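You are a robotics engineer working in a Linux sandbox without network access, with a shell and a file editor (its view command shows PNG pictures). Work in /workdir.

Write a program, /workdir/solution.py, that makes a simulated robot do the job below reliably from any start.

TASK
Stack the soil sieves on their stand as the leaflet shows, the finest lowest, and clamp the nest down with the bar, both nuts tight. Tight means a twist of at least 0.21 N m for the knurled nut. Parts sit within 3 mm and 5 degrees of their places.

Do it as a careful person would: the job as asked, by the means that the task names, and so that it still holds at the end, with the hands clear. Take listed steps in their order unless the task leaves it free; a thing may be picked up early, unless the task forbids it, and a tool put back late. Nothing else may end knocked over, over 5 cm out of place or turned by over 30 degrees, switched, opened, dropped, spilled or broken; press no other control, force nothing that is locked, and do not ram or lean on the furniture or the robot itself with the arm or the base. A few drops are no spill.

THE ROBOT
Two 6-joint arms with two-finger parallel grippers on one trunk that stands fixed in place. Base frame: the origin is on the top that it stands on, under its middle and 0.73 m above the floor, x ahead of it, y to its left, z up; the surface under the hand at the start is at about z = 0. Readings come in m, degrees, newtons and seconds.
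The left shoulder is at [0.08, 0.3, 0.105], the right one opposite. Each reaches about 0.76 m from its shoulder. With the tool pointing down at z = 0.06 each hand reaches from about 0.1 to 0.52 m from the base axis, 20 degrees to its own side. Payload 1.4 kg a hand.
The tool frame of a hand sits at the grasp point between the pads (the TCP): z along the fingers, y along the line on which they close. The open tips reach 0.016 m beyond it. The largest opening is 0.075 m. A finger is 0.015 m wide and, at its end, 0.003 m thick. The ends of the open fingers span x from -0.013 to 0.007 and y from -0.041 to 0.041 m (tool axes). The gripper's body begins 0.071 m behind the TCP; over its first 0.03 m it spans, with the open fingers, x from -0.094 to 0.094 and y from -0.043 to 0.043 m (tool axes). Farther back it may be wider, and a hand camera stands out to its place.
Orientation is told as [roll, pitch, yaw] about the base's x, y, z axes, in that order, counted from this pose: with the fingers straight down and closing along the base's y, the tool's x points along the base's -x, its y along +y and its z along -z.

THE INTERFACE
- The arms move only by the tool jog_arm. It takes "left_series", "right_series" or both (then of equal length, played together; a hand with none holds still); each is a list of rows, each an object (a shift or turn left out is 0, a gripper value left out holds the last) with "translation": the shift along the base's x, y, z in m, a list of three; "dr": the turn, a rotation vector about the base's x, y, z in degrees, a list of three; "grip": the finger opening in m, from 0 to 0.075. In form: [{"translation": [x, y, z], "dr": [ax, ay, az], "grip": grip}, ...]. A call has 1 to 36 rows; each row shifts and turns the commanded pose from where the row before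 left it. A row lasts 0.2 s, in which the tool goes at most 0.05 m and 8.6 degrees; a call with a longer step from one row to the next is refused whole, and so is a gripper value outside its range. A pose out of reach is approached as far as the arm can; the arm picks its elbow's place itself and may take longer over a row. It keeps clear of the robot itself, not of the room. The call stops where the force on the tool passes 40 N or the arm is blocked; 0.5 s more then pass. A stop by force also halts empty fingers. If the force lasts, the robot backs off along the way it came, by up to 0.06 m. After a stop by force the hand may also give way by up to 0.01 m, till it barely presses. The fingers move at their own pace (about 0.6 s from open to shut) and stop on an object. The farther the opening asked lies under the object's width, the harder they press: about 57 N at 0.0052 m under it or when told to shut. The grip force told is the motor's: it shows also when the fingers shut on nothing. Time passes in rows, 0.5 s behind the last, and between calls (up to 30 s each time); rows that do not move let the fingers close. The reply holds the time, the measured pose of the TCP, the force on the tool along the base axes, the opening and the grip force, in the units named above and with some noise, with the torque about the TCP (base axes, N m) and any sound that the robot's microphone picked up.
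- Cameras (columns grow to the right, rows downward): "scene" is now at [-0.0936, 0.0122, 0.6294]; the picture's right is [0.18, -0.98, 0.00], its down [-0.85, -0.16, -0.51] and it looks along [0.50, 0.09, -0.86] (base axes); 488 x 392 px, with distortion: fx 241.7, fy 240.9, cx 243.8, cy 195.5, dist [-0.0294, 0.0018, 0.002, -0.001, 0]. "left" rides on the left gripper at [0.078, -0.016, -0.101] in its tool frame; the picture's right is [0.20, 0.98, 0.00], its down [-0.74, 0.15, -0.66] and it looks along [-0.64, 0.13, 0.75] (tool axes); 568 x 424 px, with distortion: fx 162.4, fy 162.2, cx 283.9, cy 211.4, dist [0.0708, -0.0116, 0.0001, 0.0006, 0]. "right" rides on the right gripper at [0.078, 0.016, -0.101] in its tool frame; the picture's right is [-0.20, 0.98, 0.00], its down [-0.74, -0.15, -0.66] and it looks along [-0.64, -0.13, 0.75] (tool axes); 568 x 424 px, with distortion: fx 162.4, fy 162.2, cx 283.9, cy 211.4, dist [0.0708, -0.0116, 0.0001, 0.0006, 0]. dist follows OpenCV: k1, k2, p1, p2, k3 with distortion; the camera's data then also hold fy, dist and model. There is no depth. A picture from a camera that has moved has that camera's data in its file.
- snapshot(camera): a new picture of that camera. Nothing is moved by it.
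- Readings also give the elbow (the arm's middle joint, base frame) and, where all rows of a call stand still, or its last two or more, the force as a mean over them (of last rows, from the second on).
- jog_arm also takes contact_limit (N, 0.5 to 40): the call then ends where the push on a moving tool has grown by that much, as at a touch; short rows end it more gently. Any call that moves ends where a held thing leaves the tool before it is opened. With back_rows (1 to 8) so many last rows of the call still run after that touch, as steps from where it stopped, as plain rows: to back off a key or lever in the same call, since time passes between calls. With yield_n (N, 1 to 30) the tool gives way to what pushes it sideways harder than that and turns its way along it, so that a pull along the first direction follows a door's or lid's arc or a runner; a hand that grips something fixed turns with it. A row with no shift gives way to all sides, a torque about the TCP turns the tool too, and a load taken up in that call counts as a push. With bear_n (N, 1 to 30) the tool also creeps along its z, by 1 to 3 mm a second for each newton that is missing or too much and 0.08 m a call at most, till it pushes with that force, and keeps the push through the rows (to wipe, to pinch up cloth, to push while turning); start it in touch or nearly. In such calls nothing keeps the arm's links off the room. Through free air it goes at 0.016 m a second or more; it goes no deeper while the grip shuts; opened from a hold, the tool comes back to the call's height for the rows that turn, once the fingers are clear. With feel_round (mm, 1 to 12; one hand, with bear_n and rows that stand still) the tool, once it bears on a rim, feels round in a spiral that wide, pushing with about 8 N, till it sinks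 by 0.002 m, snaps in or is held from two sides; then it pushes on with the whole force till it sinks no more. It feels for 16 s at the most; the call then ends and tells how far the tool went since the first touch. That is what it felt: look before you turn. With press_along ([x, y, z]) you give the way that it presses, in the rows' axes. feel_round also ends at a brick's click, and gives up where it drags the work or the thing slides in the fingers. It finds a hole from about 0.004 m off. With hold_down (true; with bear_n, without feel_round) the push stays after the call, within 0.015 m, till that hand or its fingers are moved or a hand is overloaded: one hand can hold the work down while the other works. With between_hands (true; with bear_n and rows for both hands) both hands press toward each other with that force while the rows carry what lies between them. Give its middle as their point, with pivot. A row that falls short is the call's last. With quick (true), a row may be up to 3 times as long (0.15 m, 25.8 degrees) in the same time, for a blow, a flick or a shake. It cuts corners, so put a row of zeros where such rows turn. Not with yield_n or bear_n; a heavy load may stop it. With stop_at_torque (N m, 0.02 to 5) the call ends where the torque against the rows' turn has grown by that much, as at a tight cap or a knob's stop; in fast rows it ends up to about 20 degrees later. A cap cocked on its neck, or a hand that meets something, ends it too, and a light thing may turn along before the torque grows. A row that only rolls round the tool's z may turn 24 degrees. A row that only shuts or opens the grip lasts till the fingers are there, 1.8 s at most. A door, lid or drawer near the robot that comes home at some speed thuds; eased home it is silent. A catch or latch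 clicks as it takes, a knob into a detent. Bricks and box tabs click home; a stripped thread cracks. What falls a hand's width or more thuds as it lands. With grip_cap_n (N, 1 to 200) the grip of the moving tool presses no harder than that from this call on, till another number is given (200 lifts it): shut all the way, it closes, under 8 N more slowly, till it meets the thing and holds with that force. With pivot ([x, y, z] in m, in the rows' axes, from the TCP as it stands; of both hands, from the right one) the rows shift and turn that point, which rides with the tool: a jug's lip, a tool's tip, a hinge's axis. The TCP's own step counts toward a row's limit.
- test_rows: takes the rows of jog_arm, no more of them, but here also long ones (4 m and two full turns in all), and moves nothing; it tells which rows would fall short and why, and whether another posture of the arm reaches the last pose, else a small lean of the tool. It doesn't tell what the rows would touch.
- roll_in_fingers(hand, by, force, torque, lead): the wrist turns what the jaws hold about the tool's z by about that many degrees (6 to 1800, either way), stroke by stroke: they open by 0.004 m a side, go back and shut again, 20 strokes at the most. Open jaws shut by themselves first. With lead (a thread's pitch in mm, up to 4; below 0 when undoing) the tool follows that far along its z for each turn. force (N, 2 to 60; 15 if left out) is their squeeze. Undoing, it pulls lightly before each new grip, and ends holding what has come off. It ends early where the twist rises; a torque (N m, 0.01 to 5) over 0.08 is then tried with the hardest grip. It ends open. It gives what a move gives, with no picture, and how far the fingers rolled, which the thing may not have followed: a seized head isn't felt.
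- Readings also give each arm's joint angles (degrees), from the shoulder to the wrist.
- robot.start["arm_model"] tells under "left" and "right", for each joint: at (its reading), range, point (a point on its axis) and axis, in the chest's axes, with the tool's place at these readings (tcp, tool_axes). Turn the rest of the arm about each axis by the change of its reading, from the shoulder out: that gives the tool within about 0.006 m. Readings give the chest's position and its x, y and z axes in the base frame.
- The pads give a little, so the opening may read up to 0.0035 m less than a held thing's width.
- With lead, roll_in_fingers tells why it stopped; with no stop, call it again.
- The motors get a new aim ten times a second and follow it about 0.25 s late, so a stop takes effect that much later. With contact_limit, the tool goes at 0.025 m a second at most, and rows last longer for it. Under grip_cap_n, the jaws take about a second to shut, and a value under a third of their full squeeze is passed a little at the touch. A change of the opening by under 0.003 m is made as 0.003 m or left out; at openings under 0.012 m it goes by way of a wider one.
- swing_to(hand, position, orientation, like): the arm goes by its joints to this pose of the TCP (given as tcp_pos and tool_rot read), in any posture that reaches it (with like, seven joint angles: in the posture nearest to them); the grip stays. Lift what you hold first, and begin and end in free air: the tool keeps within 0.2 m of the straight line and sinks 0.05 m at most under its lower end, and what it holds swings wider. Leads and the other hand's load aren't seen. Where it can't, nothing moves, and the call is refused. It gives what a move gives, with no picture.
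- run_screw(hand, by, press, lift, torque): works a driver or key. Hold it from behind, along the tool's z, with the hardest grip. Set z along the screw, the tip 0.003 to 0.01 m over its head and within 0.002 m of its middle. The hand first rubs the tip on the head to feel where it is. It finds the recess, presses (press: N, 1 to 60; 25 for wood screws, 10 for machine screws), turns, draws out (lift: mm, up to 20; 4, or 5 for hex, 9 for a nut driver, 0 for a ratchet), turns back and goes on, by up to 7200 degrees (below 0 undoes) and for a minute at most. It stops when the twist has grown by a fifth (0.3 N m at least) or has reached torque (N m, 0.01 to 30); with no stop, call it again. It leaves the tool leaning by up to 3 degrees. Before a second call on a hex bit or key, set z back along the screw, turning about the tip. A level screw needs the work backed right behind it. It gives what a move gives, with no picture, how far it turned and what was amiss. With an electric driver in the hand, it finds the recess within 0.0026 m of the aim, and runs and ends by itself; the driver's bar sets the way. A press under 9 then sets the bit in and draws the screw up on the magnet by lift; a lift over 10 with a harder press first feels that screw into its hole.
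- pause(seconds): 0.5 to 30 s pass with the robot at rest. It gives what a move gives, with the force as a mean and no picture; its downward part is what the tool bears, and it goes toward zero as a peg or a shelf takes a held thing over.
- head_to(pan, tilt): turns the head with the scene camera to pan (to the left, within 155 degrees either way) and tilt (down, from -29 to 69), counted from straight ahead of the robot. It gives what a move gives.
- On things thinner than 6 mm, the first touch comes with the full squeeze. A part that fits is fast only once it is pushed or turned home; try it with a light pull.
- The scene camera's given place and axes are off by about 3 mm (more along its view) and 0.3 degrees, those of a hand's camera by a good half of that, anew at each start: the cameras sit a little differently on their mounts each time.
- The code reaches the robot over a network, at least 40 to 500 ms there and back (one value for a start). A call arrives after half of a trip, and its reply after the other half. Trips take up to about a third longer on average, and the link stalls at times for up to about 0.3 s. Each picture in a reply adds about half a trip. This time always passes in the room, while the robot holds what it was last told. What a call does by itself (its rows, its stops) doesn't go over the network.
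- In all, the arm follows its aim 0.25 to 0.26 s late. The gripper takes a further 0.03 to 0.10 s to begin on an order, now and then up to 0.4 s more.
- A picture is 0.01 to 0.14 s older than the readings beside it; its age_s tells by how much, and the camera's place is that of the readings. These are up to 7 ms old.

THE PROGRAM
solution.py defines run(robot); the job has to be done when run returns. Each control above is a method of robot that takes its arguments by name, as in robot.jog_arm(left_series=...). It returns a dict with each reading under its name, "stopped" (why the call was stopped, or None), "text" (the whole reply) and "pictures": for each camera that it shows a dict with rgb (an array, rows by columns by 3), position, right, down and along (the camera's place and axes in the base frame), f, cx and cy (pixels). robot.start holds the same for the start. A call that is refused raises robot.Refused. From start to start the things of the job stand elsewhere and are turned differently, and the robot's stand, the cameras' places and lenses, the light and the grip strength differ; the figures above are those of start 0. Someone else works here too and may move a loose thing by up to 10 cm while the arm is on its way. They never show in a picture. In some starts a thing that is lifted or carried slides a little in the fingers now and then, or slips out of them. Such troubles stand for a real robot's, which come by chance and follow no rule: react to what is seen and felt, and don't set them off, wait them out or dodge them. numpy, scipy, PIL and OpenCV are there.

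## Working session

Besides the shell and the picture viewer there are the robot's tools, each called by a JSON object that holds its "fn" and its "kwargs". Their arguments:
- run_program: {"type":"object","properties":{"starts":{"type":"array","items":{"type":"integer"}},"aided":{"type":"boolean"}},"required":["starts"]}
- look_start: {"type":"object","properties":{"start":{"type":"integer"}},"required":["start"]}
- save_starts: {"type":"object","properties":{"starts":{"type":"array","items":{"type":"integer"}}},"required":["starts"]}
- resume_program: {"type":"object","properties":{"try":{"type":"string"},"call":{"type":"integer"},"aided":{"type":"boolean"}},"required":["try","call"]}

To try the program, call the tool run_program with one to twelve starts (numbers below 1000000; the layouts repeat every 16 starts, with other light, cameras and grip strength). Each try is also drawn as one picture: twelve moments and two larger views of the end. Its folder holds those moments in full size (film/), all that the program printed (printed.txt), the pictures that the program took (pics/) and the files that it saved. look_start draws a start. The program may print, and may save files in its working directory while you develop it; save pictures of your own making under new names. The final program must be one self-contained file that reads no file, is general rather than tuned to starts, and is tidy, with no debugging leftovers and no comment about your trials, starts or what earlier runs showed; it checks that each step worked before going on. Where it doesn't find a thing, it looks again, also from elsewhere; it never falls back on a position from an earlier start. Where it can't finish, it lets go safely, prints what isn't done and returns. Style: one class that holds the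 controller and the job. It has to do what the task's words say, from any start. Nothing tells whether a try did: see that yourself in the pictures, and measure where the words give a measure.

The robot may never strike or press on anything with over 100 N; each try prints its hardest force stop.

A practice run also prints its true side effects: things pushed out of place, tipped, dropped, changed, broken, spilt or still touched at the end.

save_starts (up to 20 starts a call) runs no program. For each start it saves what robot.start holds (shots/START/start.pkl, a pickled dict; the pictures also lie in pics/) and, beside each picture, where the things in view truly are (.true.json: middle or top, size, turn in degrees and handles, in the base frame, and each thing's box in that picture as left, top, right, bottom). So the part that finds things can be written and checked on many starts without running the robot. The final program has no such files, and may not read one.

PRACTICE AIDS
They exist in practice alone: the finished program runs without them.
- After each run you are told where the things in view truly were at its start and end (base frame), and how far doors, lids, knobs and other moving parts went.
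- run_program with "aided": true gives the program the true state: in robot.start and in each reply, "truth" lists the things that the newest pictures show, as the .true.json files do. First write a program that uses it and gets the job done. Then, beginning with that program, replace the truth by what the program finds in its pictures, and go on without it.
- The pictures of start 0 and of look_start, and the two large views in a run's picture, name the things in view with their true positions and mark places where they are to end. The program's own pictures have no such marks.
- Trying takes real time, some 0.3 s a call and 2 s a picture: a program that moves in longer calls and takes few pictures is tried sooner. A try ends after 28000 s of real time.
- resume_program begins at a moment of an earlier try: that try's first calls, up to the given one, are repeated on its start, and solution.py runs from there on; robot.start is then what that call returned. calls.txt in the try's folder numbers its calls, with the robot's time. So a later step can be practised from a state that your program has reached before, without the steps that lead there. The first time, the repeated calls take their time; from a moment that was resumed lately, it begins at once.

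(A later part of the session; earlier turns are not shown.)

```bash
cd /workdir; sh() { awk -v a="[#@]$2 " -v b="[#@]$3 " '$0~a{p=1} $0~b{exit} p' runs/027_start$1/out.txt | grep -v "^   ALL\|route" | sed 's/, /,/g; s/ jog_//' | cut -c1-${4:-150}; echo; }; sh 38 159 169; grep "ALL" runs/027_start38/out.txt | head -1 | grep -o "('red s[^)]*)"; sh 38 169 203 | grep "seek\|SEAT\|red \|CHOOSE" | head -12; sh 37 33 37; grep "pan" runs/027_start35/out.txt | head -12 | cut -c1-170; sh 36 221 232 | grep -v watch
```

```text
  @159 r watch red True sc 0.76 ev 234 su 0.0 d [ 0. -0. -0. -0.  0.  0.] [ 10.5 -48.1  28.6] lean 0.1
  @159 r sight stand True sc 0.64 ev 473 su 0.7 d [0.4 0.1 0.2 0.  0.1 0.3] [0.3886,-0.0172,0.0,89.9]
   MISS at 10: [ 0.  -0.1  9.3 -0.   0.1  0. ]
  #160 r 8 t313.4 [0.3521,0.0243,0.1706] F [2.3,2.4,0.9] T [-0.05,0.02,0.01] w 0.0029 53.9   
  @161 r watch red True sc 0.77 ev 222 su 0.1 d [-0.  0. -0.  0.  0.  0.] [ 10.5 -48.1  28.6] lean 0.1
  @161 r sight stand True sc 0.59 ev 460 su 1.1 d [ 0.5 -0.1 -0.1  0.1  0.2  0.3] [0.3886,-0.0172,0.0,89.9008]
   MISS at 3: [ 0.1  0.4  2.5 -0.1  0.   0.1]
  #162 r 2 t315.5 [0.352,0.0244,0.1688] F [3.7,3.4,2.5] T [-0.09,0.03,-0.05] w 0.0029 53.6   {'contact_limit': 12}
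  @163 r watch red True sc 0.69 ev 220 su 0.1 d [-0.   0.1 -0.2  0.  -0.  -0. ] [ 10.5 -48.1  28.7] lean 0.1
  @163 r sight stand True sc 0.60 ev 455 su 0.8 d [ 0.3 -0.   0.2  0.1  0.3  0.2] [0.3886,-0.0172,0.0,89.9021]
   MISS at 1: [ 0.1  0.4  0.6  0.  -0.1  0.2]
  #164 r 1 t317.6 [0.3528,0.0239,0.1692] F [2.6,3.6,1.0] T [-0.03,0.01,0.01] w 0.0259 0.0   
  #165 r 5 t319.4 [0.3542,0.025,0.1996] F [-3.6,-4.3,-4.7] T [0.03,-0.06,-0.04] w 0.0259 0.1   
  @166 r sight stand True sc 0.52 ev 442 su 7.5 d [-0.2 -1.3  0.9 -0.6 -0.4 -0.5] [0.3886,-0.0172,0.0,89.902]
  @166 r sight red True sc 0.66 ev 281 su 1.7 d [ 2.5 -0.9 -2.1 -0.1 -0.1 -0.3] [0.0011,0.0028,0.1249,0.0,-0.2309,0.2076]
   SEAT red [ 1.1  2.8 -0.1] 0.3
Could not fit the red yet: the red does not sit right.
== MARK failed 167 real 628 [([0.39,-0.018,0.096],0)]
  @168 s sight stand True sc 0.81 ev 193 su 0.5 d [-0.2  0.1  0.5  0.2 -0.1  0. ] [0.3885,-0.0172,0.0,89.9081]
  @168 s sight lid True sc 0.91 ev 67 su 0.0 d [-0.   0.1  0.3  0.   0.  -0. ] [0.2494,0.215,0.0,0.0]

('red si', [0.387, -0.017, 0.143], 0)
   SEAT red [ 1.1  2.8 -0.1] 0.3
CHOOSE red 0 3.00 right ('tilt 28',array([-0.005 , 0.0488, 0.031 ])) 2.4s
  @173 r sight red True sc 0.67 ev 268 su 1.2 d [-0.9  0.3 -0.4 -0.2  0.   0. ] [0.0009,0.0027,0.125,0.0,-0.2379,0.1278]
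  @176 r sight red True sc 0.68 ev 267 su 0.8 d [-0.3  0.4 -0.6  0.2 -0.   0. ] [0.0008,0.0028,0.1252,0.0,-0.1499,0.162]
  @178 r sight red True sc 0.68 ev 240 su 0.5 d [-0.1  0.2 -0.6  0.1  0.   0.1] [0.0007,0.0029,0.1254,0.0,-0.0649,0.145]
  @181 r watch red True sc 0.78 ev 243 su 2.0 d [ 0.7 -0.8 -0.7  0.1 -0.5 -0.3] [ 10.6 -47.9  29.4] lean 0.8
  @183 r watch red True sc 0.77 ev 236 su 0.1 d [ 0. -0.  0. -0.  0. -0.] [ 10.6 -47.9  29.4] lean 0.5
  @185 r watch red True sc 0.77 ev 233 su 0.1 d [ 0.  0. -0. -0.  0.  0.] [ 10.6 -47.9  29.3] lean 0.4
  @187 r watch red True sc 0.76 ev 232 su 0.0 d [ 0.  0. -0. -0.  0.  0.] [ 10.6 -47.9  29.3] lean 0.5
  @189 r watch red True sc 0.75 ev 230 su 2.3 d [ 0.   0.7 -0.5  0.  -0.1 -0.1] [ 10.3 -47.9  28.5] lean 0.4
  @191 r watch red True sc 0.77 ev 233 su 0.4 d [-0.  -0.4  0.4 -0.1  0.  -0. ] [ 10.3 -47.9  28.4] lean 0.5
  @193 r watch red True sc 0.75 ev 232 su 0.5 d [-0.  -0.5  0.4 -0.1  0.  -0. ] [ 10.2 -47.9  28.4] lean 0.5
  @33 r sight pan True sc 0.67 ev 215 su 0.7 d [ 0.   0.5 -0.6 -0.1 -0.  -0.2] [0.4275,-0.3138,0.0,0.0]
  #34 r 1 t107.2 [0.4285,-0.368,0.0305] F [-2.4,0.8,-0.8] T [0.01,-0.03,0.0] w 0.0032 55.4   
  #35 r 7 t109.3 [0.4292,-0.368,0.0682] F [-0.3,0.1,-2.4] T [-0.03,-0.06,-0.01] w 0.0017 55.6   
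  @36 r watch pan False sc 0.69 ev 241 su 19.1 d [ -2.9 -17.5   1.8  -0.2  -0.2  -1.7] [ 9.5 48.2 25.2] lean 0.3
Could not fit the pan yet: the pan is not in the fingers.
== MARK failed 37 real 320 [([0.296,0.039,0.096],0)]
  @38 r watch pan False sc 0.69 ev 241 su 19.4 d [ -3.  -17.6   1.7  -0.1  -0.3  -1.9] [ 9.5 48.2 25.2] lean 0.3
  @39 s sight stand True sc 0.84 ev 203 su 0.3 d [-0.3 -0.1  0.6  0.1 -0.1  0.1] [0.2982,0.0432,0.0,163.4208]
  @39 s sight lid True sc 0.95 ev 62 su 0.1 d [ 0.  -0.2  0.2  0.  -0.   0. ] [0.25,0.2234,0.0,0.0]
  @39 s sight green True sc 0.81 ev 74 su 0.3 d [ 0.2  0.5  0.   0.1 -0.   0. ] [0.2581,-0.3134,0.0,0.0]
  @39 s sight red True sc 0.82 ev 97 su 0.0 d [ 0.2 -0.  -0.1  0.  -0.   0. ] [0.1857,-0.1295,0.0,0.0]
  #40 r 17 t116.3 [0.2911,-0.0042,0.0704] F [-1.1,-3.0,-1.2] T [-0.01,0.07,0.07] w 0.0017 56.1   
  @41 r watch pan True sc 0.50 ev 274 su 14.5 d [ -2.6 -16.   -0.9   2.9  -0.4  -1.2] [22.4 48.1 35. ] lean 3.6
  @41 r sight stand True sc 0.84 ev 196 su 0.7 d [ 0.4  0.6 -0.2 -0.  -0.3 -0. ] [0.2981,0.0432,0.0,163.3775]
  #42 r 6 t119.0 [0.295,-0.0027,0.0762] F [2.7,3.2,-0.1] T [-0.08,0.06,0.04] w 0.0017 55.8   
  @43 r watch pan True sc 0.60 ev 249 su 9.9 d [-0.4 -2.   0.6 -0.4 -0.  -0.2] [23.6 47.9 37.1] lean 1.0
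  @43 r sight stand True sc 0.70 ev 245 su 0.9 d [ 0.4  0.8 -0.2 -0.  -0.1 -0. ] [0.2981,0.0432,0.0,163.3637]
   MISS at 16: [-1.4 -2.  10.4 -1.1  0.   0.5]
  #44 r 2 t120.8 [0.2958,-0.0026,0.0765] F [1.5,3.2,-1.0] T [-0.12,0.03,0.0] w 0.0017 56.7   
  @45 r watch pan True sc 0.60 ev 248 su 4.8 d [-0.2 -0.2  0.   0.  -0.1 -0.2] [23.7 47.8 37.3] lean 0.7
  @45 r sight stand True sc 0.69 ev 248 su 1.5 d [-0.6  0.5  0.5 -0.  -0.3  0. ] [0.298,0.0432,0.0,163.3421]
   MISS at 12: [-0.4 -1.2 10.8 -0.7 -0.  -0. ]
  #46 r 8 t123.8 [0.2968,-0.003,0.0702] F [0.5,2.5,-0.3] T [-0.14,-0.01,-0.02] w 0.0017 56.3   
  @47 r watch pan True sc 0.63 ev 258 su 7.5 d [-0.2 -0.1  0.  -0.1 -0.1 -0.3] [23.8 47.6 37.4] lean 0.4
  @47 r sight stand True sc 0.68 ev 252 su 2.6 d [-0.9  0.7  0.7  0.1 -0.3 -0. ] [0.298,0.0431,0.0,163.3267]
   MISS at 5: [ 0.1 -0.7  4.7 -0.4 -0.1 -0. ]
  #48 r 4 t126.0 [0.2968,-0.0025,0.0661] F [1.6,2.0,-1.0] T [-0.05,0.03,-0.01] w 0.0017 55.9   {'contact_limit': 12}
  @49 r watch pan True sc 0.70 ev 241 su 1.5 d [-0.1  0.3 -0.3 -0.1 -0.  -0.1] [23.8 47.5 37. ] lean 0.5
  @49 r sight stand True sc 0.70 ev 253 su 0.1 d [ 0.1 -0.1 -0.2  0.  -0.   0.1] [0.298,0.0431,0.0,163.3252]
   MISS at 1: [ 0.3 -0.2  1.2 -0.2 -0.4 -0.1]
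  #50 r 1 t127.7 [0.2981,-0.0011,0.0664] F [1.1,3.2,-0.3] T [-0.04,0.0,0.02] w 0.0255 0.0   
  #51 r 5 t129.3 [0.2998,0.0006,0.0939] F [-1.0,-1.0,-1.9] T [0.04,-0.06,0.02] w 0.0255 0.1   
  @52 r sight stand True sc 0.76 ev 231 su 0.7 d [-0.3  0.3  0.3  0.1  0.1 -0.2] [0.298,0.0431,0.0,163.3298]
  @52 r sight pan True sc 0.69 ev 253 su 0.1 d [0.4 0.2 0.  0.3 0.  0.3] [-0.0004,-0.0003,0.0182,0.0,-0.1563,-0.35]
   SEAT pan [-0.4 -0.3  0.2] 0.4
== MARK fit the pan 52 real 354 [([0.296,0.039,0.096],0),([0.297,0.039,0.033],0)]
  #53 r 17 t134.5 [0.2913,-0.2976,0.463] F [0.8,1.3,-0.8] T [0.01,-0.06,-0.05] w 0.0255 0.1   
  @54 s sight stand True sc 0.76 ev 231 su 0.3 d [-0.3  0.1  0.7  0.   0.1 -0. ] [0.298,0.0432,0.0,163.3248]
  @54 s sight lid True sc 0.94 ev 62 su 0.1 d [ 0.  -0.2  0.2  0.  -0.   0. ] [0.2499,0.2234,0.0,0.0]
  @54 s sight green True sc 0.82 ev 74 su 0.1 d [ 0.1  0.3  0.1  0.  -0.   0. ] [0.2581,-0.3134,0.0,0.0]
  @54 s sight red True sc 0.81 ev 97 su 0.1 d [ 0.3 -0.1 -0.  -0.  -0.1  0. ] [0.1857,-0.1295,0.0,0.0]
CHOOSE blue 0 2.98 left ('tilt 28',array([-0.005 , 0.0488, 0.031 ])) 2.6s
  #55 l 14 t140.2 [0.2307,0.4341,0.062] F [0.2,-0.6,1.3] T [-0.04,0.04,0.03] w 0.0261 0.0   
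  @56 l sight blue True sc 0.74 ev 289 su 3.2 d [ 2.8  2.4 -1.3 -0.2 -0.1 -0.1] [0.2556,0.4122,0.0,0.0]
  #57 l 3 t141.9 [0.2277,0.4365,0.0499] F [0.7,-1.0,-0.4] T [0.0,0.02,0.03] w 0.0261 0.0   
  @58 l sight blue True sc 0.72 ev 298 su 0.7 d [-0.1  0.4 -0.7 -0.  -0.1 -0.2] [0.2555,0.4121,0.0,0.0]
  #59 l 11 t145.3 [0.2279,0.4364,0.0234] F [0.5,-1.2,1.2] T [0.0,0.03,0.06] w 0.0261 0.1   {'contact_limit': 20}
  @60 l sight blue True sc 0.75 ev 295 su 0.3 d [ 0.2  0.5 -0.2  0.  -0.  -0.1] [0.2554,0.412,0.0,0.0]
  #61 l 1 t146.9 [0.2281,0.4359,0.0228] F [0.0,-0.1,1.7] T [0.02,-0.01,-0.02] w 0.0029 56.6   
  #62 l 7 t148.9 [0.2286,0.4367,0.0609] F [0.6,-0.3,-2.9] T [0.07,-0.04,0.01] w 0.0029 56.2   
  @63 l watch blue True sc 0.83 ev 284 su 3.0 d [ 0.1  1.  -1.9  0.1 -1.2 -0.9] [ 11.4 -49.4  27.5] lean 1.2
  #64 l 19 t154.6 [0.3127,0.1006,0.0853] F [-0.1,0.0,0.8] T [0.08,0.08,-0.07] w 0.0029 56.2   
  @65 l watch blue True sc 0.75 ev 193 su 0.1 d [-0.   0.1 -0.1  0.  -0.  -0. ] [ 11.4 -49.4  27.5] lean 0.3
  @65 l sight stand True sc 0.80 ev 318 su 1.9 d [-0.9  0.5  1.5 -0.4  0.1 -0.3] [0.298,0.0432,0.0,163.3363]
  #66 l 4 t156.9 [0.3149,0.0986,0.0813] F [0.5,-0.7,1.4] T [0.08,0.05,0.0] w 0.0029 56.0   
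  @67 l watch blue True sc 0.74 ev 195 su 0.1 d [-0.   0.1  0.   0.  -0.  -0. ] [ 11.2 -49.3  27.6] lean 0.1
  @67 l sight stand True sc 0.76 ev 309 su 0.7 d [ 0.1 -0.1  0.6 -0.2  0.1 -0.2] [0.298,0.0432,0.0,163.3457]
   MISS at 15: [-0.6  0.5 15.2  0.1  0.2 -0.5]
  #68 l 4 t159.2 [0.3148,0.098,0.0776] F [-0.5,0.1,0.1] T [0.02,0.05,-0.04] w 0.0029 55.8   
  @69 l watch blue True sc 0.76 ev 193 su 0.2 d [ 0.   0.1 -0.3  0.  -0.  -0. ] [ 11.2 -49.4  27.7] lean 0.2
  @69 l sight stand True sc 0.76 ev 315 su 0.2 d [-0.2  0.1  0.2 -0.1 -0.  -0.1] [0.298,0.0432,0.0,163.3474]
   MISS at 11: [-0.7 -0.1 11.5  0.1  0.2 -0.5]
  #70 l 10 t162.6 [0.3141,0.0986,0.0679] F [1.6,-1.4,-0.2] T [0.09,0.05,-0.07] w 0.0029 56.0   
  @71 l watch blue True sc 0.81 ev 175 su 0.2 d [-0.1  0.2  0.1 -0.1 -0.  -0. ] [ 11.2 -49.4  27.7] lean 0.1
  @71 l sight stand True sc 0.76 ev 292 su 1.2 d [-0.8  0.1 -0.3 -0.2 -0.2 -0.1] [0.298,0.0432,0.0,163.3454]
   MISS at 3: [-0.6  0.7  1.6  0.2  0.   0. ]
  #72 l 2 t164.4 [0.3151,0.0984,0.0675] F [-1.3,2.1,0.7] T [0.04,0.03,-0.01] w 0.0029 56.2   {'contact_limit': 12}
  @73 l watch blue True sc 0.82 ev 178 su 0.2 d [-0.   0.1 -0.1 -0.  -0.  -0. ] [ 11.2 -49.4  27.8] lean 0.1
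  @73 l sight stand True sc 0.76 ev 300 su 0.1 d [-0.  -0.2  0.  -0.1 -0.  -0. ] [0.298,0.0432,0.0,163.3459]
   MISS at 1: [ 0.5  0.4  1.4  0.1 -0.  -0. ]
  #74 l 1 t166.2 [0.3158,0.0972,0.0678] F [-0.4,0.4,0.6] T [0.05,0.05,-0.03] w 0.0258 0.1   
  #75 l 5 t167.8 [0.3174,0.0958,0.0935] F [0.3,0.6,-1.6] T [0.01,0.01,-0.02] w 0.0258 0.1   
  @76 l sight stand True sc 0.74 ev 289 su 0.4 d [ 0.2  0.3  0.3 -0.2 -0.  -0.1] [0.298,0.0432,0.0,163.3479]
  @76 l sight blue True sc 0.72 ev 219 su 0.4 d [-0.1  1.1  0.2 -0.1 -0.1 -0.1] [-0.0011,-0.0006,0.0417,0.0,0.1179,0.1092]
   SEAT blue [-1.1 -0.6  0.7] 0.2
== MARK fit the blue 76 real 409 [([0.296,0.039,0.096],0),([0.297,0.039,0.059],0)]
  #77 l 16 t172.8 [0.2868,0.3039,0.436] F [0.8,-1.6,-2.6] T [-0.03,-0.06,0.05] w 0.0258 0.0   
  @78 s sight stand True sc 0.82 ev 285 su 0.8 d [-0.4 -0.3  0.6  0.  -0.2  0. ] [0.298,0.0432,0.0,163.3539]
  @78 s sight lid True sc 0.94 ev 62 su 0.0 d [ 0.1 -0.   0.2  0.  -0.   0. ] [0.2499,0.2234,0.0,0.0]
  @78 s sight green True sc 0.82 ev 74 su 0.1 d [ 0.2  0.2  0.   0.1 -0.   0. ] [0.2581,-0.3135,0.0,0.0]
  @78 s sight red True sc 0.82 ev 97 su 0.0 d [ 0.1 -0.  -0.   0.  -0.   0. ] [0.1857,-0.1295,0.0,0.0]
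CHOOSE green 0 2.91 right ('tilt 28',array([-0.005 ,-0.0488, 0.031 ])) 1.2s
  #79 r 13 t178.1 [0.2175,-0.3494,0.0755] F [-0.3,0.2,0.2] T [-0.02,0.02,-0.02] w 0.0255 0.0   
  @80 r sight green True sc 0.67 ev 253 su 1.9 d [-0.2  1.2  2.  -0.3 -0.1 -0.1] [0.2581,-0.3136,0.0,0.0]
  @80 r sight nut 1 True sc 0.89 ev 40 su 0.3 d [ 0.6 -0.6 -0.1  0.1 -0.   0. ] [0.2162,-0.4392,0.0,0.0]
  #81 r 3 t180.1 [0.2177,-0.3497,0.0629] F [-0.6,-0.6,0.6] T [-0.03,0.03,0.04] w 0.0255 0.0   
  @82 r sight green True sc 0.65 ev 262 su 0.2 d [ 0.2 -0.2 -0.2  0.   0.   0. ] [0.2581,-0.3137,0.0,0.0]
  #83 r 11 t183.4 [0.2178,-0.3492,0.0349] F [0.4,-0.5,1.9] T [0.0,0.02,-0.03] w 0.0255 0.0   {'contact_limit': 20}
  @84 r sight green True sc 0.65 ev 263 su 0.5 d [ 0.6 -0.2  0.1  0.1  0.   0.1] [0.2581,-0.3136,0.0,0.0]
  #85 r 1 t185.0 [0.2175,-0.3497,0.0342] F [-1.9,0.9,-0.7] T [-0.02,0.02,0.02] w 0.0026 55.9   
  #86 r 7 t187.1 [0.2183,-0.3484,0.0734] F [-1.0,-0.8,-2.4] T [-0.01,-0.05,0.03] w 0.0026 55.9   
  @87 r watch green True sc 0.72 ev 250 su 6.2 d [ 0.3  1.9 -2.1 -0.4  1.7  1.6] [ 9.2 48.9 27.2] lean 2.0
  #88 r 16 t192.1 [0.2714,-0.0012,0.1204] F [-0.7,-2.3,-0.5] T [-0.05,0.04,0.04] w 0.0026 56.6   
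  @89 r watch green True sc 0.73 ev 185 su 0.7 d [-0.1  0.2 -0.7 -0.   0.   0. ] [ 9.2 48.9 27.2] lean 0.2
  @89 r sight stand True sc 0.67 ev 329 su 0.7 d [-0.  -0.7  0.1 -0.1  0.2  0.1] [0.298,0.0432,0.0,163.362]
  #90 r 4 t194.4 [0.2717,0.001,0.1168] F [0.8,-1.5,0.6] T [-0.08,0.03,0.02] w 0.0026 55.9   
  @91 r watch green True sc 0.74 ev 167 su 1.6 d [-0.1  0.2 -1.2  0.   0.   0. ] [ 9.8 49.  26.2] lean 0.0
  @91 r sight stand True sc 0.69 ev 341 su 0.9 d [ 0.1 -0.6  0.2 -0.1  0.2  0.1] [0.298,0.0432,0.0,163.3664]
   MISS at 15: [-1.9 -0.5 16.8 -0.   0.   0.2]
  #92 r 5 t196.8 [0.2728,0.0027,0.1118] F [0.0,-0.5,1.3] T [-0.06,0.08,0.01] w 0.0026 56.1   
  @93 r watch green True sc 0.74 ev 161 su 0.2 d [-0.1  0.1 -0.4  0.1 -0.   0. ] [ 9.8 49.  26.2] lean 0.0
  @93 r sight stand True sc 0.71 ev 365 su 0.7 d [-0.  -0.4  0.6 -0.1  0.   0.1] [0.298,0.0432,0.0,163.3648]
   MISS at 11: [-0.7  1.2 11.9 -0.   0.   0.1]
  #94 r 3 t198.9 [0.2737,0.002,0.1098] F [0.0,-0.2,1.3] T [-0.02,0.05,0.0] w 0.0026 56.5   
  @95 r watch green True sc 0.73 ev 164 su 0.2 d [-0.1  0.  -0.5  0.1 -0.  -0. ] [ 9.8 49.  26.2] lean 0.1
  @95 r sight stand True sc 0.70 ev 367 su 2.2 d [-0.   0.4  1.2 -0.1 -0.   0.2] [0.298,0.0432,0.0,163.3606]
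   MISS at 10: [-0.2  0.8  9.9  0.1  0.  -0. ]
  #96 r 8 t202.0 [0.274,0.0011,0.102] F [0.0,1.9,-0.1] T [-0.07,0.08,-0.03] w 0.0026 56.3   
  @97 r watch green True sc 0.75 ev 160 su 0.6 d [0.1 0.  0.6 0.  0.  0. ] [ 9.8 48.9 26.1] lean 0.1
  @97 r sight stand True sc 0.73 ev 352 su 2.4 d [-0.3  0.4  1.2 -0.  -0.1  0.2] [0.298,0.0431,0.0,163.3559]
   MISS at 3: [-0.2  0.2  1.9 -0.   0.1  0. ]
  #98 r 2 t203.9 [0.2737,0.0012,0.1011] F [0.7,3.2,2.8] T [-0.05,0.12,0.01] w 0.0026 55.6   {'contact_limit': 12}
  @99 r watch green True sc 0.73 ev 163 su 0.2 d [ 0.   0.1  0.4  0.  -0.   0. ] [ 9.8 48.9 26.1] lean 0.1
  @99 r sight stand True sc 0.74 ev 337 su 0.8 d [-0.   0.1  0.8  0.  -0.   0.1] [0.298,0.0431,0.0,163.3539]
   MISS at 1: [-0.7  0.4  1.1  0.1  0.1  0.1]
  #100 r 1 t205.7 [0.2741,0.0013,0.1012] F [-0.8,-1.7,-0.8] T [0.02,0.03,-0.01] w 0.0258 0.0   
  #101 r 5 t207.4 [0.2753,0.0024,0.1282] F [-2.1,-3.4,-1.6] T [0.04,0.04,0.04] w 0.0258 0.0   
  @102 r sight stand True sc 0.68 ev 285 su 0.4 d [-0.2 -0.   0.4  0.   0.   0.1] [0.298,0.0431,0.0,163.3524]
  @102 r sight green True sc 0.69 ev 193 su 0.2 d [ 0.4  0.6  0.9  0.1 -0.   0. ] [-0.0003,-0.0004,0.0692,0.0,-0.0163,-0.0543]
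   SEAT green [-0.3 -0.4  0.2] 0.1
== MARK fit the green 102 real 465 [([0.296,0.039,0.096],0),([0.296,0.04,0.087],0)]
  #103 r 16 t212.3 [0.2926,-0.2985,0.4579] F [0.5,1.2,-1.7] T [0.01,0.06,0.0] w 0.0258 0.0   
  @104 s sight stand True sc 0.75 ev 279 su 0.9 d [-0.5 -0.2  0.6  0.  -0.2  0.1] [0.298,0.0431,0.0,163.3588]
  @104 s sight lid True sc 0.95 ev 62 su 0.0 d [ 0.1 -0.   0.2  0.  -0.   0. ] [0.2499,0.2232,0.0,0.0]
  @104 s sight red True sc 0.81 ev 97 su 0.1 d [ 0.2  0.  -0.   0.  -0.1  0. ] [0.1857,-0.1295,0.0,0.0]
CHOOSE yellow 0 3.00 left ('tilt 28',array([-0.005 , 0.0488, 0.031 ])) 3.7s
  #105 l 14 t218.2 [0.4207,0.2768,0.0661] F [0.6,-1.1,2.0] T [0.0,0.06,0.03] w 0.0258 0.0   
< truncated lines 162-757 >
...ev 336 su 0.5 d [-0.5 -0.2 -0.2 -0.  -0.1 -0.1] [0.2983,0.0432,0.0,163.4065]
  @459 r sight nut 2 True sc 0.84 ev 42 su 0.2 d [-0.2 -0.3  0.  -0.   0.   0.1] [0.0777,0.0002,0.1809,0.0,-0.0617,-0.2246]
  #460 r 1 t886.9 [0.2208,0.0636,0.2076] F [-3.3,0.0,-0.3] T [-0.12,-0.09,-0.04] w 0.0307 55.7   
  #461 r 31 t893.7 [0.2114,0.0674,0.2034] F [-0.1,-4.9,0.4] T [-0.01,0.01,0.03] w 0.0307 56.0   {'stop_at_torque': 0.4}
   STROKE 119 z 0.1805 None
   TRUE [([0.371,0.016,0.19],-159.0,0),([0.222,0.062,0.19],-172.0,0)]
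== MARK stroke 461 real 1547 [([0.296,0.039,0.096],0)]
  #462 r 1 t894.8 [0.2121,0.0684,0.2021] F [-0.3,0.2,0.6] T [0.01,0.06,0.0] w 0.0496 0.1   
  #463 r 16 t898.7 [0.2222,0.0649,0.2058] F [-3.2,-2.4,-3.0] T [0.03,-0.05,-0.05] w 0.0496 0.0   
  @464 r sight stand True sc 0.58 ev 340 su 0.1 d [-0.  -0.  -0.1 -0.1 -0.  -0. ] [0.2983,0.0432,0.0,163.4067]
  @464 r sight nut 2 True sc 0.87 ev 42 su 0.0 d [ 0.  -0.1  0.  -0.1  0.   0. ] [0.0777,0.0002,0.1804,0.0,-0.0673,-0.2374]
  #465 r 1 t900.6 [0.22,0.0642,0.2055] F [-0.7,-1.0,-0.1] T [0.18,-0.06,-0.05] w 0.0307 55.9   
  #466 r 31 t907.5 [0.2111,0.068,0.2017] F [0.2,-3.2,-0.4] T [-0.02,0.07,0.02] w 0.0307 55.4   {'stop_at_torque': 0.4}
   STROKE 119 z 0.1800 None
   TRUE [([0.371,0.016,0.19],-159.0,0),([0.222,0.062,0.19],69.0,0)]
== MARK stroke 466 real 1574 [([0.296,0.039,0.096],0)]
  #467 r 1 t908.6 [0.2115,0.0675,0.2017] F [-0.1,-2.9,-0.5] T [-0.06,0.08,0.06] w 0.0496 0.0   
  #468 r 16 t912.4 [0.2225,0.0646,0.2059] F [-3.5,-2.9,-3.0] T [-0.03,-0.04,-0.07] w 0.0496 0.1   
  @469 r sight stand True sc 0.53 ev 340 su 0.9 d [ 0.2 -0.2 -0.6 -0.2 -0.  -0. ] [0.2983,0.0432,0.0,163.4086]
  @469 r sight nut 2 True sc 0.86 ev 42 su 0.1 d [ 0.  -0.1  0.2  0.   0.   0. ] [0.0778,0.0002,0.18,0.0,-0.0585,-0.2419]
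  #470 r 1 t914.4 [0.2204,0.0635,0.2053] F [-1.4,-1.0,-0.2] T [-0.14,0.11,-0.03] w 0.0307 56.2   
  #471 r 31 t923.3 [0.2106,0.0676,0.2012] F [-0.4,-5.5,-0.5] T [0.21,0.19,0.13] w 0.0307 55.2   {'stop_at_torque': 0.4}
   STROKE 119 z 0.1796 None
   TRUE [([0.371,0.016,0.19],-159.0,0),([0.222,0.062,0.189],-50.0,0)]
== MARK stroke 471 real 1610 [([0.296,0.039,0.096],0)]
  #472 r 1 t924.6 [0.2118,0.0673,0.2014] F [-0.4,-3.4,-2.0] T [-0.03,0.06,0.05] w 0.0499 0.1   
  #473 r 16 t928.4 [0.2227,0.0652,0.2058] F [-0.8,1.2,1.0] T [-0.01,-0.02,-0.01] w 0.0499 0.1   
  @474 r sight stand True sc 0.51 ev 337 su 0.6 d [-0.1  0.1 -0.3 -0.2 -0.1 -0.1] [0.2983,0.0432,0.0,163.4095]
  @474 r sight nut 2 True sc 0.86 ev 39 su 0.1 d [-0.   0.2  0.2  0.   0.   0. ] [0.0778,0.0002,0.1797,0.0,-0.0476,-0.2413]
  #475 r 1 t930.3 [0.2205,0.0634,0.2052] F [2.0,3.5,4.8] T [-0.08,-0.03,-0.01] w 0.0307 55.7   
  #476 r 31 t936.7 [0.214,0.0655,0.2046] F [1.6,5.2,3.9] T [-0.4,0.14,-0.18] w 0.0304 56.1 stopped in row 21 (right hand): the torque grew by the amou
   STROKE 74 z 0.1794 stopped in row 21 (right hand): the torque grew by the amount asked; the commanded pose is now the measured one
   TRUE [([0.371,0.016,0.19],-157.0,0),([0.222,0.062,0.189],-118.0,0)]
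== MARK stroke 476 real 1639 [([0.296,0.039,0.096],0)]
  #477 r 1 t937.8 [0.2134,0.0658,0.2044] F [-1.0,-0.9,-0.6] T [-0.01,-0.03,-0.01] w 0.0505 0.0   
  #478 r 11 t940.7 [0.2205,0.0633,0.206] F [-2.5,-2.4,-2.1] T [0.03,-0.05,-0.02] w 0.0505 0.1   
  @479 r sight stand True sc 0.53 ev 345 su 0.9 d [ 0.6 -0.2  0.5 -0.1 -0.  -0. ] [0.2983,0.0432,0.0,163.4096]
  @479 r sight nut 2 True sc 0.87 ev 42 su 0.3 d [0.3 0.  0.4 0.1 0.  0. ] [0.0778,0.0002,0.1794,0.0,-0.0417,-0.2375]
  #480 r 1 t942.8 [0.2198,0.0635,0.2048] F [2.0,2.4,4.2] T [0.02,-0.17,-0.03] w 0.0307 56.6   
  #481 r 32 t944.1 [0.2189,0.0639,0.2048] F [-2.6,-5.1,-0.7] T [0.25,-0.03,-0.06] w 0.0307 56.3 stopped in row 3 (right hand): the torque grew by the 
   STROKE 10 z 0.1794 stopped in row 3 (right hand): the torque grew by the amount asked; the commanded pose is now the measured one
   TRUE [([0.371,0.016,0.19],-157.0,0),([0.222,0.062,0.189],-120.0,0)]
== MARK stroke 481 real 1650 [([0.296,0.039,0.096],0)]
  #482 r 1 t945.2 [0.219,0.0638,0.2048] F [0.1,-0.7,0.0] T [0.01,0.01,0.0] w 0.0496 0.0   
  #483 r 5 t946.9 [0.2187,0.0632,0.2323] F [-3.9,-1.7,-2.5] T [0.04,0.02,0.01] w 0.0496 0.1   
== MARK run down nut 2 483 real 1653 [([0.296,0.039,0.096],0)]
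ARC right 36.0 -67.5 -165.0
  #484 r 16 t951.1 [0.3639,0.0172,0.2463] F [-3.7,-3.1,-2.8] T [-0.02,0.01,0.03] w 0.0496 0.1   
  @485 r sight stand True sc 0.65 ev 275 su 2.4 d [-1.6 -0.3  1.1 -0.4  0.  -0.1] [0.2983,0.0431,0.0,163.4064]
  @485 r sight nut 1 True sc 0.92 ev 55 su 1.1 d [-0.5 -0.9  0.4  0.1 -0.   0.1] [-0.0784,0.0003,0.1803,0.0,-0.1183,-0.1443]
  #486 r 3 t953.1 [0.3657,0.0168,0.2316] F [3.1,4.6,2.8] T [-0.07,0.06,0.02] w 0.0496 0.1   
  @487 r sight stand True sc 0.63 ev 317 su 1.1 d [ 0.5  0.1 -0.6 -0.2  0.1 -0.1] [0.2983,0.0431,0.0,163.4044]
  @487 r sight nut 1 True sc 0.92 ev 60 su 0.5 d [ 0.6  0.1  0.1  0.  -0.  -0.1] [-0.0783,0.0003,0.1804,0.0,-0.1098,-0.142]
  #488 r 10 t956.6 [0.3658,0.0172,0.2053] F [2.9,3.2,2.7] T [-0.07,0.07,0.02] w 0.0496 0.0   {'contact_limit': 20}
  @489 r sight stand True sc 0.66 ev 378 su 0.9 d [-0.  -0.2 -1.  -0.1  0.  -0.2] [0.2983,0.0432,0.0,163.4046]
  @489 r sight nut 1 True sc 0.92 ev 65 su 0.6 d [ 0.6  0.2  0.2 -0.  -0.  -0.1] [-0.0783,0.0002,0.1804,0.0,-0.1078,-0.1409]
  #490 r 8 t959.8 [0.3704,0.0159,0.2073] F [-4.5,-2.7,-3.1] T [0.02,-0.02,-0.01] w 0.0496 0.1   
  @491 r sight stand True sc 0.71 ev 548 su 1.3 d [-1.2 -0.7 -0.6  0.   0.1 -0.2] [0.2983,0.0431,0.0,163.4045]
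  @491 r sight nut 1 True sc 0.94 ev 65 su 0.2 d [-0.2 -0.2  0.2  0.   0.   0.1] [-0.0783,0.0002,0.1804,0.0,-0.1051,-0.1579]
  #492 r 1 t961.8 [0.3696,0.0161,0.2072] F [-5.2,-1.6,-0.2] T [0.13,-0.27,-0.08] w 0.0302 56.4   
  #493 r 26 t971.7 [0.3638,0.022,0.2036] F [-2.5,-5.1,-0.5] T [0.03,0.04,0.2] w 0.0302 56.3   {'stop_at_torque': 0.4}
   STROKE 96 z 0.1801 None
   TRUE [([0.371,0.016,0.19],107.0,0),([0.222,0.062,0.189],-120.0,0)]
== MARK stroke 493 real 1703 [([0.296,0.039,0.096],0)]
  #494 r 1 t972.8 [0.3647,0.0224,0.2037] F [-0.7,-2.1,-0.7] T [0.06,0.04,0.05] w 0.0502 0.1   
  #495 r 14 t976.2 [0.3709,0.0163,0.2055] F [-1.0,0.2,0.4] T [-0.04,-0.04,-0.06] w 0.0502 0.0   
  @496 r sight stand True sc 0.71 ev 551 su 0.5 d [-0.2 -0.2 -0.2 -0.2  0.1 -0.2] [0.2983,0.0431,0.0,163.4033]
  @496 r sight nut 1 True sc 0.94 ev 65 su 0.0 d [ 0.1 -0.1  0.   0.1  0.   0.1] [-0.0783,0.0002,0.18,0.0,-0.0894,-0.1627]
  #497 r 1 t978.3 [0.3688,0.0169,0.2035] F [5.5,3.2,4.7] T [-0.21,0.27,0.03] w 0.0304 56.5   
  #498 r 26 t986.2 [0.3641,0.0205,0.2014] F [2.7,4.6,4.5] T [-0.31,0.21,-0.01] w 0.0302 56.3 stopped in row 23 (right hand): the torque grew by the am
   STROKE 79 z 0.1798 stopped in row 23 (right hand): the torque grew by the amount asked; the commanded pose is now the measured one
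   TRUE [([0.371,0.016,0.189],30.0,0),([0.222,0.062,0.189],-120.0,0)]
== MARK stroke 498 real 1738 [([0.296,0.039,0.096],0)]
  #499 r 1 t987.3 [0.3642,0.0201,0.2011] F [1.8,3.0,2.3] T [-0.09,0.0,0.01] w 0.0502 0.1   
  #500 r 11 t990.2 [0.3707,0.0169,0.2055] F [-4.5,-2.9,-3.3] T [0.01,-0.02,-0.05] w 0.0502 0.1   
  @501 r sight stand True sc 0.72 ev 556 su 0.3 d [-0.2  0.1  0.  -0.2  0.  -0.1] [0.2983,0.0431,0.0,163.4027]
  @501 r sight nut 1 True sc 0.94 ev 65 su 0.1 d [-0.   0.2  0.3  0.  -0.  -0. ] [-0.0783,0.0002,0.1799,0.0,-0.0852,-0.1599]
  #502 r 1 t992.7 [0.3697,0.0163,0.2048] F [-2.2,-0.8,1.4] T [0.14,-0.36,-0.08] w 0.0307 55.8   
  #503 r 26 t993.9 [0.3686,0.0173,0.2054] F [-6.0,-3.0,-0.5] T [0.17,-0.21,-0.05] w 0.0307 55.9 stopped in row 3 (right hand): the torque grew by the 
   STROKE 10 z 0.1798 stopped in row 3 (right hand): the torque grew by the amount asked; the commanded pose is now the measured one
   TRUE [([0.371,0.016,0.189],31.0,0),([0.222,0.062,0.189],-120.0,0)]
== MARK stroke 503 real 1750 [([0.296,0.039,0.096],0)]
  #504 r 1 t995.0 [0.3686,0.0172,0.2054] F [-0.4,0.7,-1.4] T [0.02,-0.01,-0.01] w 0.0496 0.0   
  #505 r 5 t996.6 [0.3687,0.0173,0.2326] F [-5.2,-2.7,-4.0] T [-0.02,-0.05,0.02] w 0.0496 0.1   
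== MARK tighten nut 1 505 real 1753 [([0.296,0.039,0.096],0)]
ARC right 36.0 -37.5 -157.5
  #506 r 10 t999.8 [0.2148,0.0627,0.2454] F [1.7,2.1,3.7] T [-0.04,0.08,0.02] w 0.0496 0.1   
  @507 r sight stand True sc 0.60 ev 570 su 0.7 d [-0.8 -0.2  0.2 -0.2 -0.2  0. ] [0.2983,0.0431,0.0,163.4014]
  @507 r sight nut 2 True sc 0.94 ev 56 su 0.1 d [ 0.1  0.1  0.2  0.  -0.   0. ] [0.0778,0.0002,0.1795,0.0,-0.0304,-0.2428]
  #508 r 3 t1001.9 [0.2145,0.0634,0.2321] F [1.5,3.4,2.7] T [-0.03,0.01,0.01] w 0.0496 0.0   
  @509 r sight stand True sc 0.62 ev 614 su 1.0 d [ 0.7 -0.5  0.2 -0.2  0.1  0. ] [0.2983,0.0431,0.0,163.4027]
  @509 r sight nut 2 True sc 0.95 ev 57 su 0.6 d [ 0.6 -0.2 -0.1 -0.   0.  -0.1] [0.0778,0.0002,0.1795,0.0,-0.0317,-0.2382]
  #510 r 10 t1005.5 [0.2139,0.0639,0.2056] F [2.2,2.8,1.6] T [-0.07,0.04,0.04] w 0.0496 0.1   {'contact_limit': 20}
  @511 r sight stand True sc 0.60 ev 693 su 0.4 d [ 0.3 -0.   0.3 -0.2  0.1  0. ] [0.2983,0.0431,0.0,163.4043]
  @511 r sight nut 2 True sc 0.93 ev 64 su 0.3 d [ 0.3  0.   0.2  0.  -0.  -0.1] [0.0778,0.0001,0.1795,0.0,-0.0217,-0.2228]
  #512 r 9 t1009.0 [0.2201,0.0656,0.2067] F [-3.2,-4.2,-4.2] T [0.02,0.02,-0.04] w 0.0496 0.1   
  @513 r sight stand True sc 0.53 ev 341 su 0.8 d [ 0.5 -0.5 -0.6 -0.2 -0.2  0. ] [0.2983,0.0431,0.0,163.4057]
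  @513 r sight nut 2 True sc 0.86 ev 43 su 0.2 d [ 0.2  0.3  0.2 -0.   0.   0. ] [0.0778,0.0001,0.1796,0.0,-0.0206,-0.2355]
  #514 r 1 t1011.0 [0.2188,0.0649,0.2062] F [2.4,2.1,3.3] T [0.01,-0.02,0.0] w 0.0307 55.9   
  #515 r 31 t1012.2 [0.2194,0.0649,0.206] F [-5.1,-3.8,0.2] T [0.19,-0.23,-0.11] w 0.0307 55.7 stopped in row 3 (right hand): the torque grew by the a
   STROKE 10 z 0.1795 stopped in row 3 (right hand): the torque grew by the amount asked; the commanded pose is now the measured one
   TRUE [([0.371,0.016,0.189],31.0,0),([0.222,0.062,0.189],-119.0,0)]
== MARK stroke 515 real 1772 [([0.296,0.039,0.096],0)]
  #516 r 1 t1013.2 [0.2193,0.065,0.206] F [-2.5,-2.4,-2.0] T [0.01,-0.05,-0.06] w 0.0496 0.1   
  #517 r 2 t1014.4 [0.219,0.0634,0.2047] F [-1.4,-1.2,-1.6] T [0.01,-0.01,-0.09] w 0.0496 0.1   
  @518 r sight stand True sc 0.53 ev 342 su 1.0 d [-0.4  0.  -0.3 -0.3 -0.2 -0.1] [0.2983,0.0431,0.0,163.4065]
  @518 r sight nut 2 True sc 0.88 ev 41 su 0.1 d [-0.1  0.2  0.  -0.   0.   0.1] [0.0778,0.0001,0.1796,0.0,-0.0116,-0.2476]
  #519 r 1 t1016.4 [0.2199,0.0642,0.2057] F [0.6,0.6,0.5] T [0.18,-0.22,-0.06] w 0.0307 55.9   
  #520 r 32 t1017.6 [0.2195,0.0644,0.2058] F [-4.3,-4.4,-0.7] T [0.26,-0.23,-0.16] w 0.0307 56.1 stopped in row 3 (right hand): the torque grew by the
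   STROKE 10 z 0.1795 stopped in row 3 (right hand): the torque grew by the amount asked; the commanded pose is now the measured one
   TRUE [([0.371,0.016,0.189],31.0,0),([0.222,0.062,0.189],-120.0,0)]
== MARK stroke 520 real 1782 [([0.296,0.039,0.096],0)]
  #521 r 1 t1018.6 [0.2195,0.0643,0.2058] F [-0.3,0.4,0.5] T [0.03,-0.01,0.02] w 0.0496 0.1   
  #522 r 5 t1020.3 [0.2198,0.0642,0.2333] F [-2.2,-3.1,-3.1] T [0.06,-0.05,-0.01] w 0.0496 0.1   
== MARK tighten nut 2 522 real 1785 [([0.296,0.039,0.096],0)]
  #523 r 21 t1025.4 [0.289,-0.2979,0.4595] F [0.3,1.3,0.8] T [0.01,0.04,-0.01] w 0.0496 0.1   
The nest is stacked and clamped.
left [ 0.4  0.  -1.  -3.2 -1.6  1.3] [0.  0.5 0.1 0.  0.6 0. ] [ 1.2 -1.4 -0.4] base [-17.6   6.4  -1.5   3.2 -10.5   2.1] sd [0.5 0.2 0.5 0.2 0.1 0.2
right [ 0.6 -0.1 -0.1  1.7 -1.7  0.2] [0.  0.3 0.4 0.2 0.4 0. ] [-0.9  0.5 -0.5] base [ 11.8   3.6  -1.7   0.9 -10.4   3. ] sd [0.5 0.2 0.4 0.2 0.1 0.
leaflet True [ 0.5206 -0.0205  0.    ] -0.3 [0.0044 0.0047 0.     1.0281 0.     0.    ]
stand True [0.2983 0.0431 0.    ] 163.4 [0.0016 0.0015 0.     0.1961 0.     0.    ]
packet True [ 0.6553 -0.452   0.    ] 4.4 [0.0134 0.0121 0.     9.3919 0.     0.    ]
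lid True [0.2992 0.0417 0.153 ] 163.4 [0.0003 0.0003 0.0001 0.     0.1719 0.1719]
blue True [0.2995 0.0434 0.041 ] 163.4 [0.0003 0.0003 0.0001 0.     0.1719 0.1719]
green True [0.2987 0.0434 0.069 ] 163.4 [0.0003 0.0003 0.0001 0.     0.1719 0.1719]
yellow True [0.2992 0.0434 0.097 ] 163.4 [0.0003 0.0003 0.0001 0.     0.1719 0.1719]
red True [0.2986 0.0425 0.125 ] 163.4 [0.0003 0.0003 0.0001 0.     0.1719 0.1719]
pan True [0.2988 0.0433 0.018 ] 163.4 [0.0003 0.0003 0.0001 0.     0.1719 0.1719]
nut 1 True [0.3734 0.0206 0.1798] 163.4 [0.0001 0.0002 0.0004 0.     0.214  0.2014]
nut 2 True [0.2237 0.0652 0.1795] 163.4 [0.0002 0.0002 0.0004 0.     0.2362 0.2516]
bar True [0.2982 0.0435 0.164 ] 163.4 [0.0003 0.0003 0.0001 0.2865 0.0895 0.0895]

  #3 head r 0 t7.7 [0.2884, -0.3009, 0.4521] F [-0.1, 1.1, -2.2] T [0.01, 0.05, -0.04] w 0.075 0.0   {'pan': 0, 'tilt': 56}
  @4 s sight pan True sc 0.92 ev 15 su 0.0 d [ 0.4  0.2 -0.   0.  -0.   0. ] [0.2595, 0.3042, 0.0, 0.0]
  seek @4 pan True ['0.57', '0.05', '0.08', '0.00', '0.01', '0.17', '0.02', '0.92', '0.92']
  @6 l sight pan True sc 0.81 ev 15 su 3.2 d [ 0.   1.   3.4  0.  -0.2  0. ] [0.2605, 0.3022, 0.0, 0.0]
  @14 l sight pan False sc 0.32 ev 22 su 0.3 d [-0.1 -0.4 -0.6 -0.1  0.  -0. ] [0.2606, 0.302, 0.0, 0.0]
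  seek @14 pan False []
  @23 r sight pan True sc 0.62 ev 29 su 0.6 d [ 0.8 -0.  -0.2  0.1 -0.1 -0.1] [0.2609, 0.3019, 0.0, 0.0]
  @27 s sight pan True sc 0.85 ev 23 su 1.5 d [-0.4  1.2 -0.6  0.1 -0.  -0. ] [0.2604, 0.3019, 0.0, 0.0]
CHOOSE pan 0 -1.00 None None 0.7s
Could not fit the pan yet: the pan is out of reach.
  @33 r sight pan True sc 0.79 ev 155 su 0.5 d [ 0.  -0.4  0.3  0.  -0.2 -0.3] [0.4133, -0.201, 0.0, 0.0]
  seek @33 pan True ['0.78', '0.79']
  #221 r 4 t420.4 [0.358,-0.1237,0.2059] F [3.5,2.2,0.2] T [0.0,0.1,0.04] w 0.0376 54.2   
  @222 r sight stand True sc 0.60 ev 213 su 1.3 d [-0.7  0.4  0.5 -0.1 -0.   0.2] [0.359,-0.1189,0.0,11.4662]
   MISS at 31: [-0.7  0.7 29.8 -0.3  0.5  0.1]
  #223 r 8 t423.8 [0.3588,-0.1252,0.1985] F [2.2,2.5,-0.4] T [-0.07,0.06,0.04] w 0.0376 53.7   
  @224 r sight stand True sc 0.60 ev 216 su 0.6 d [-0.   0.2  0.3 -0.   0.   0.3] [0.359,-0.1189,0.0,11.4643]
   MISS at 23: [ 0.1 -0.8 22.3 -0.2  0.5 -0.2]
  #225 r 12 t427.9 [0.358,-0.1244,0.1861] F [-3.0,-3.8,-1.2] T [0.03,-0.17,0.01] w 0.0376 54.4 stopped in row 11 (right hand): the force on the tool c
  @226 r sight stand True sc 0.57 ev 245 su 1.8 d [ 0.5 -0.9 -0.6  0.   0.   0.2] [0.359,-0.1189,0.0,11.465]
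   MISS at 1: [-0.4 -0.1 10.9  0.4  0.3  0.1]
  #227 r 26 t434.9 [0.3568,-0.1253,0.1799] F [-2.5,-1.4,-3.6] T [0.05,0.0,-0.01] w 0.0376 53.6   
  #228 r 4 t436.4 [0.3577,-0.1241,0.1769] F [1.2,0.0,0.6] T [0.04,0.02,0.06] w 0.0376 54.4   {'contact_limit': 12}
  @229 r sight stand True sc 0.58 ev 295 su 0.9 d [ 0.4 -0.5  0.4 -0.1  0.2  0. ] [0.359,-0.1189,0.0,11.4671]
   MISS at 1: [-0.8 -0.2  1.6 -0.2  0.8  0. ]
  #230 r 1 t438.5 [0.3587,-0.1234,0.1763] F [2.9,2.3,2.6] T [-0.01,0.08,0.01] w 0.0597 0.0   
  #231 r 5 t440.2 [0.3602,-0.1226,0.2039] F [-2.0,-2.5,-3.4] T [0.07,-0.02,0.05] w 0.0597 0.0   
```

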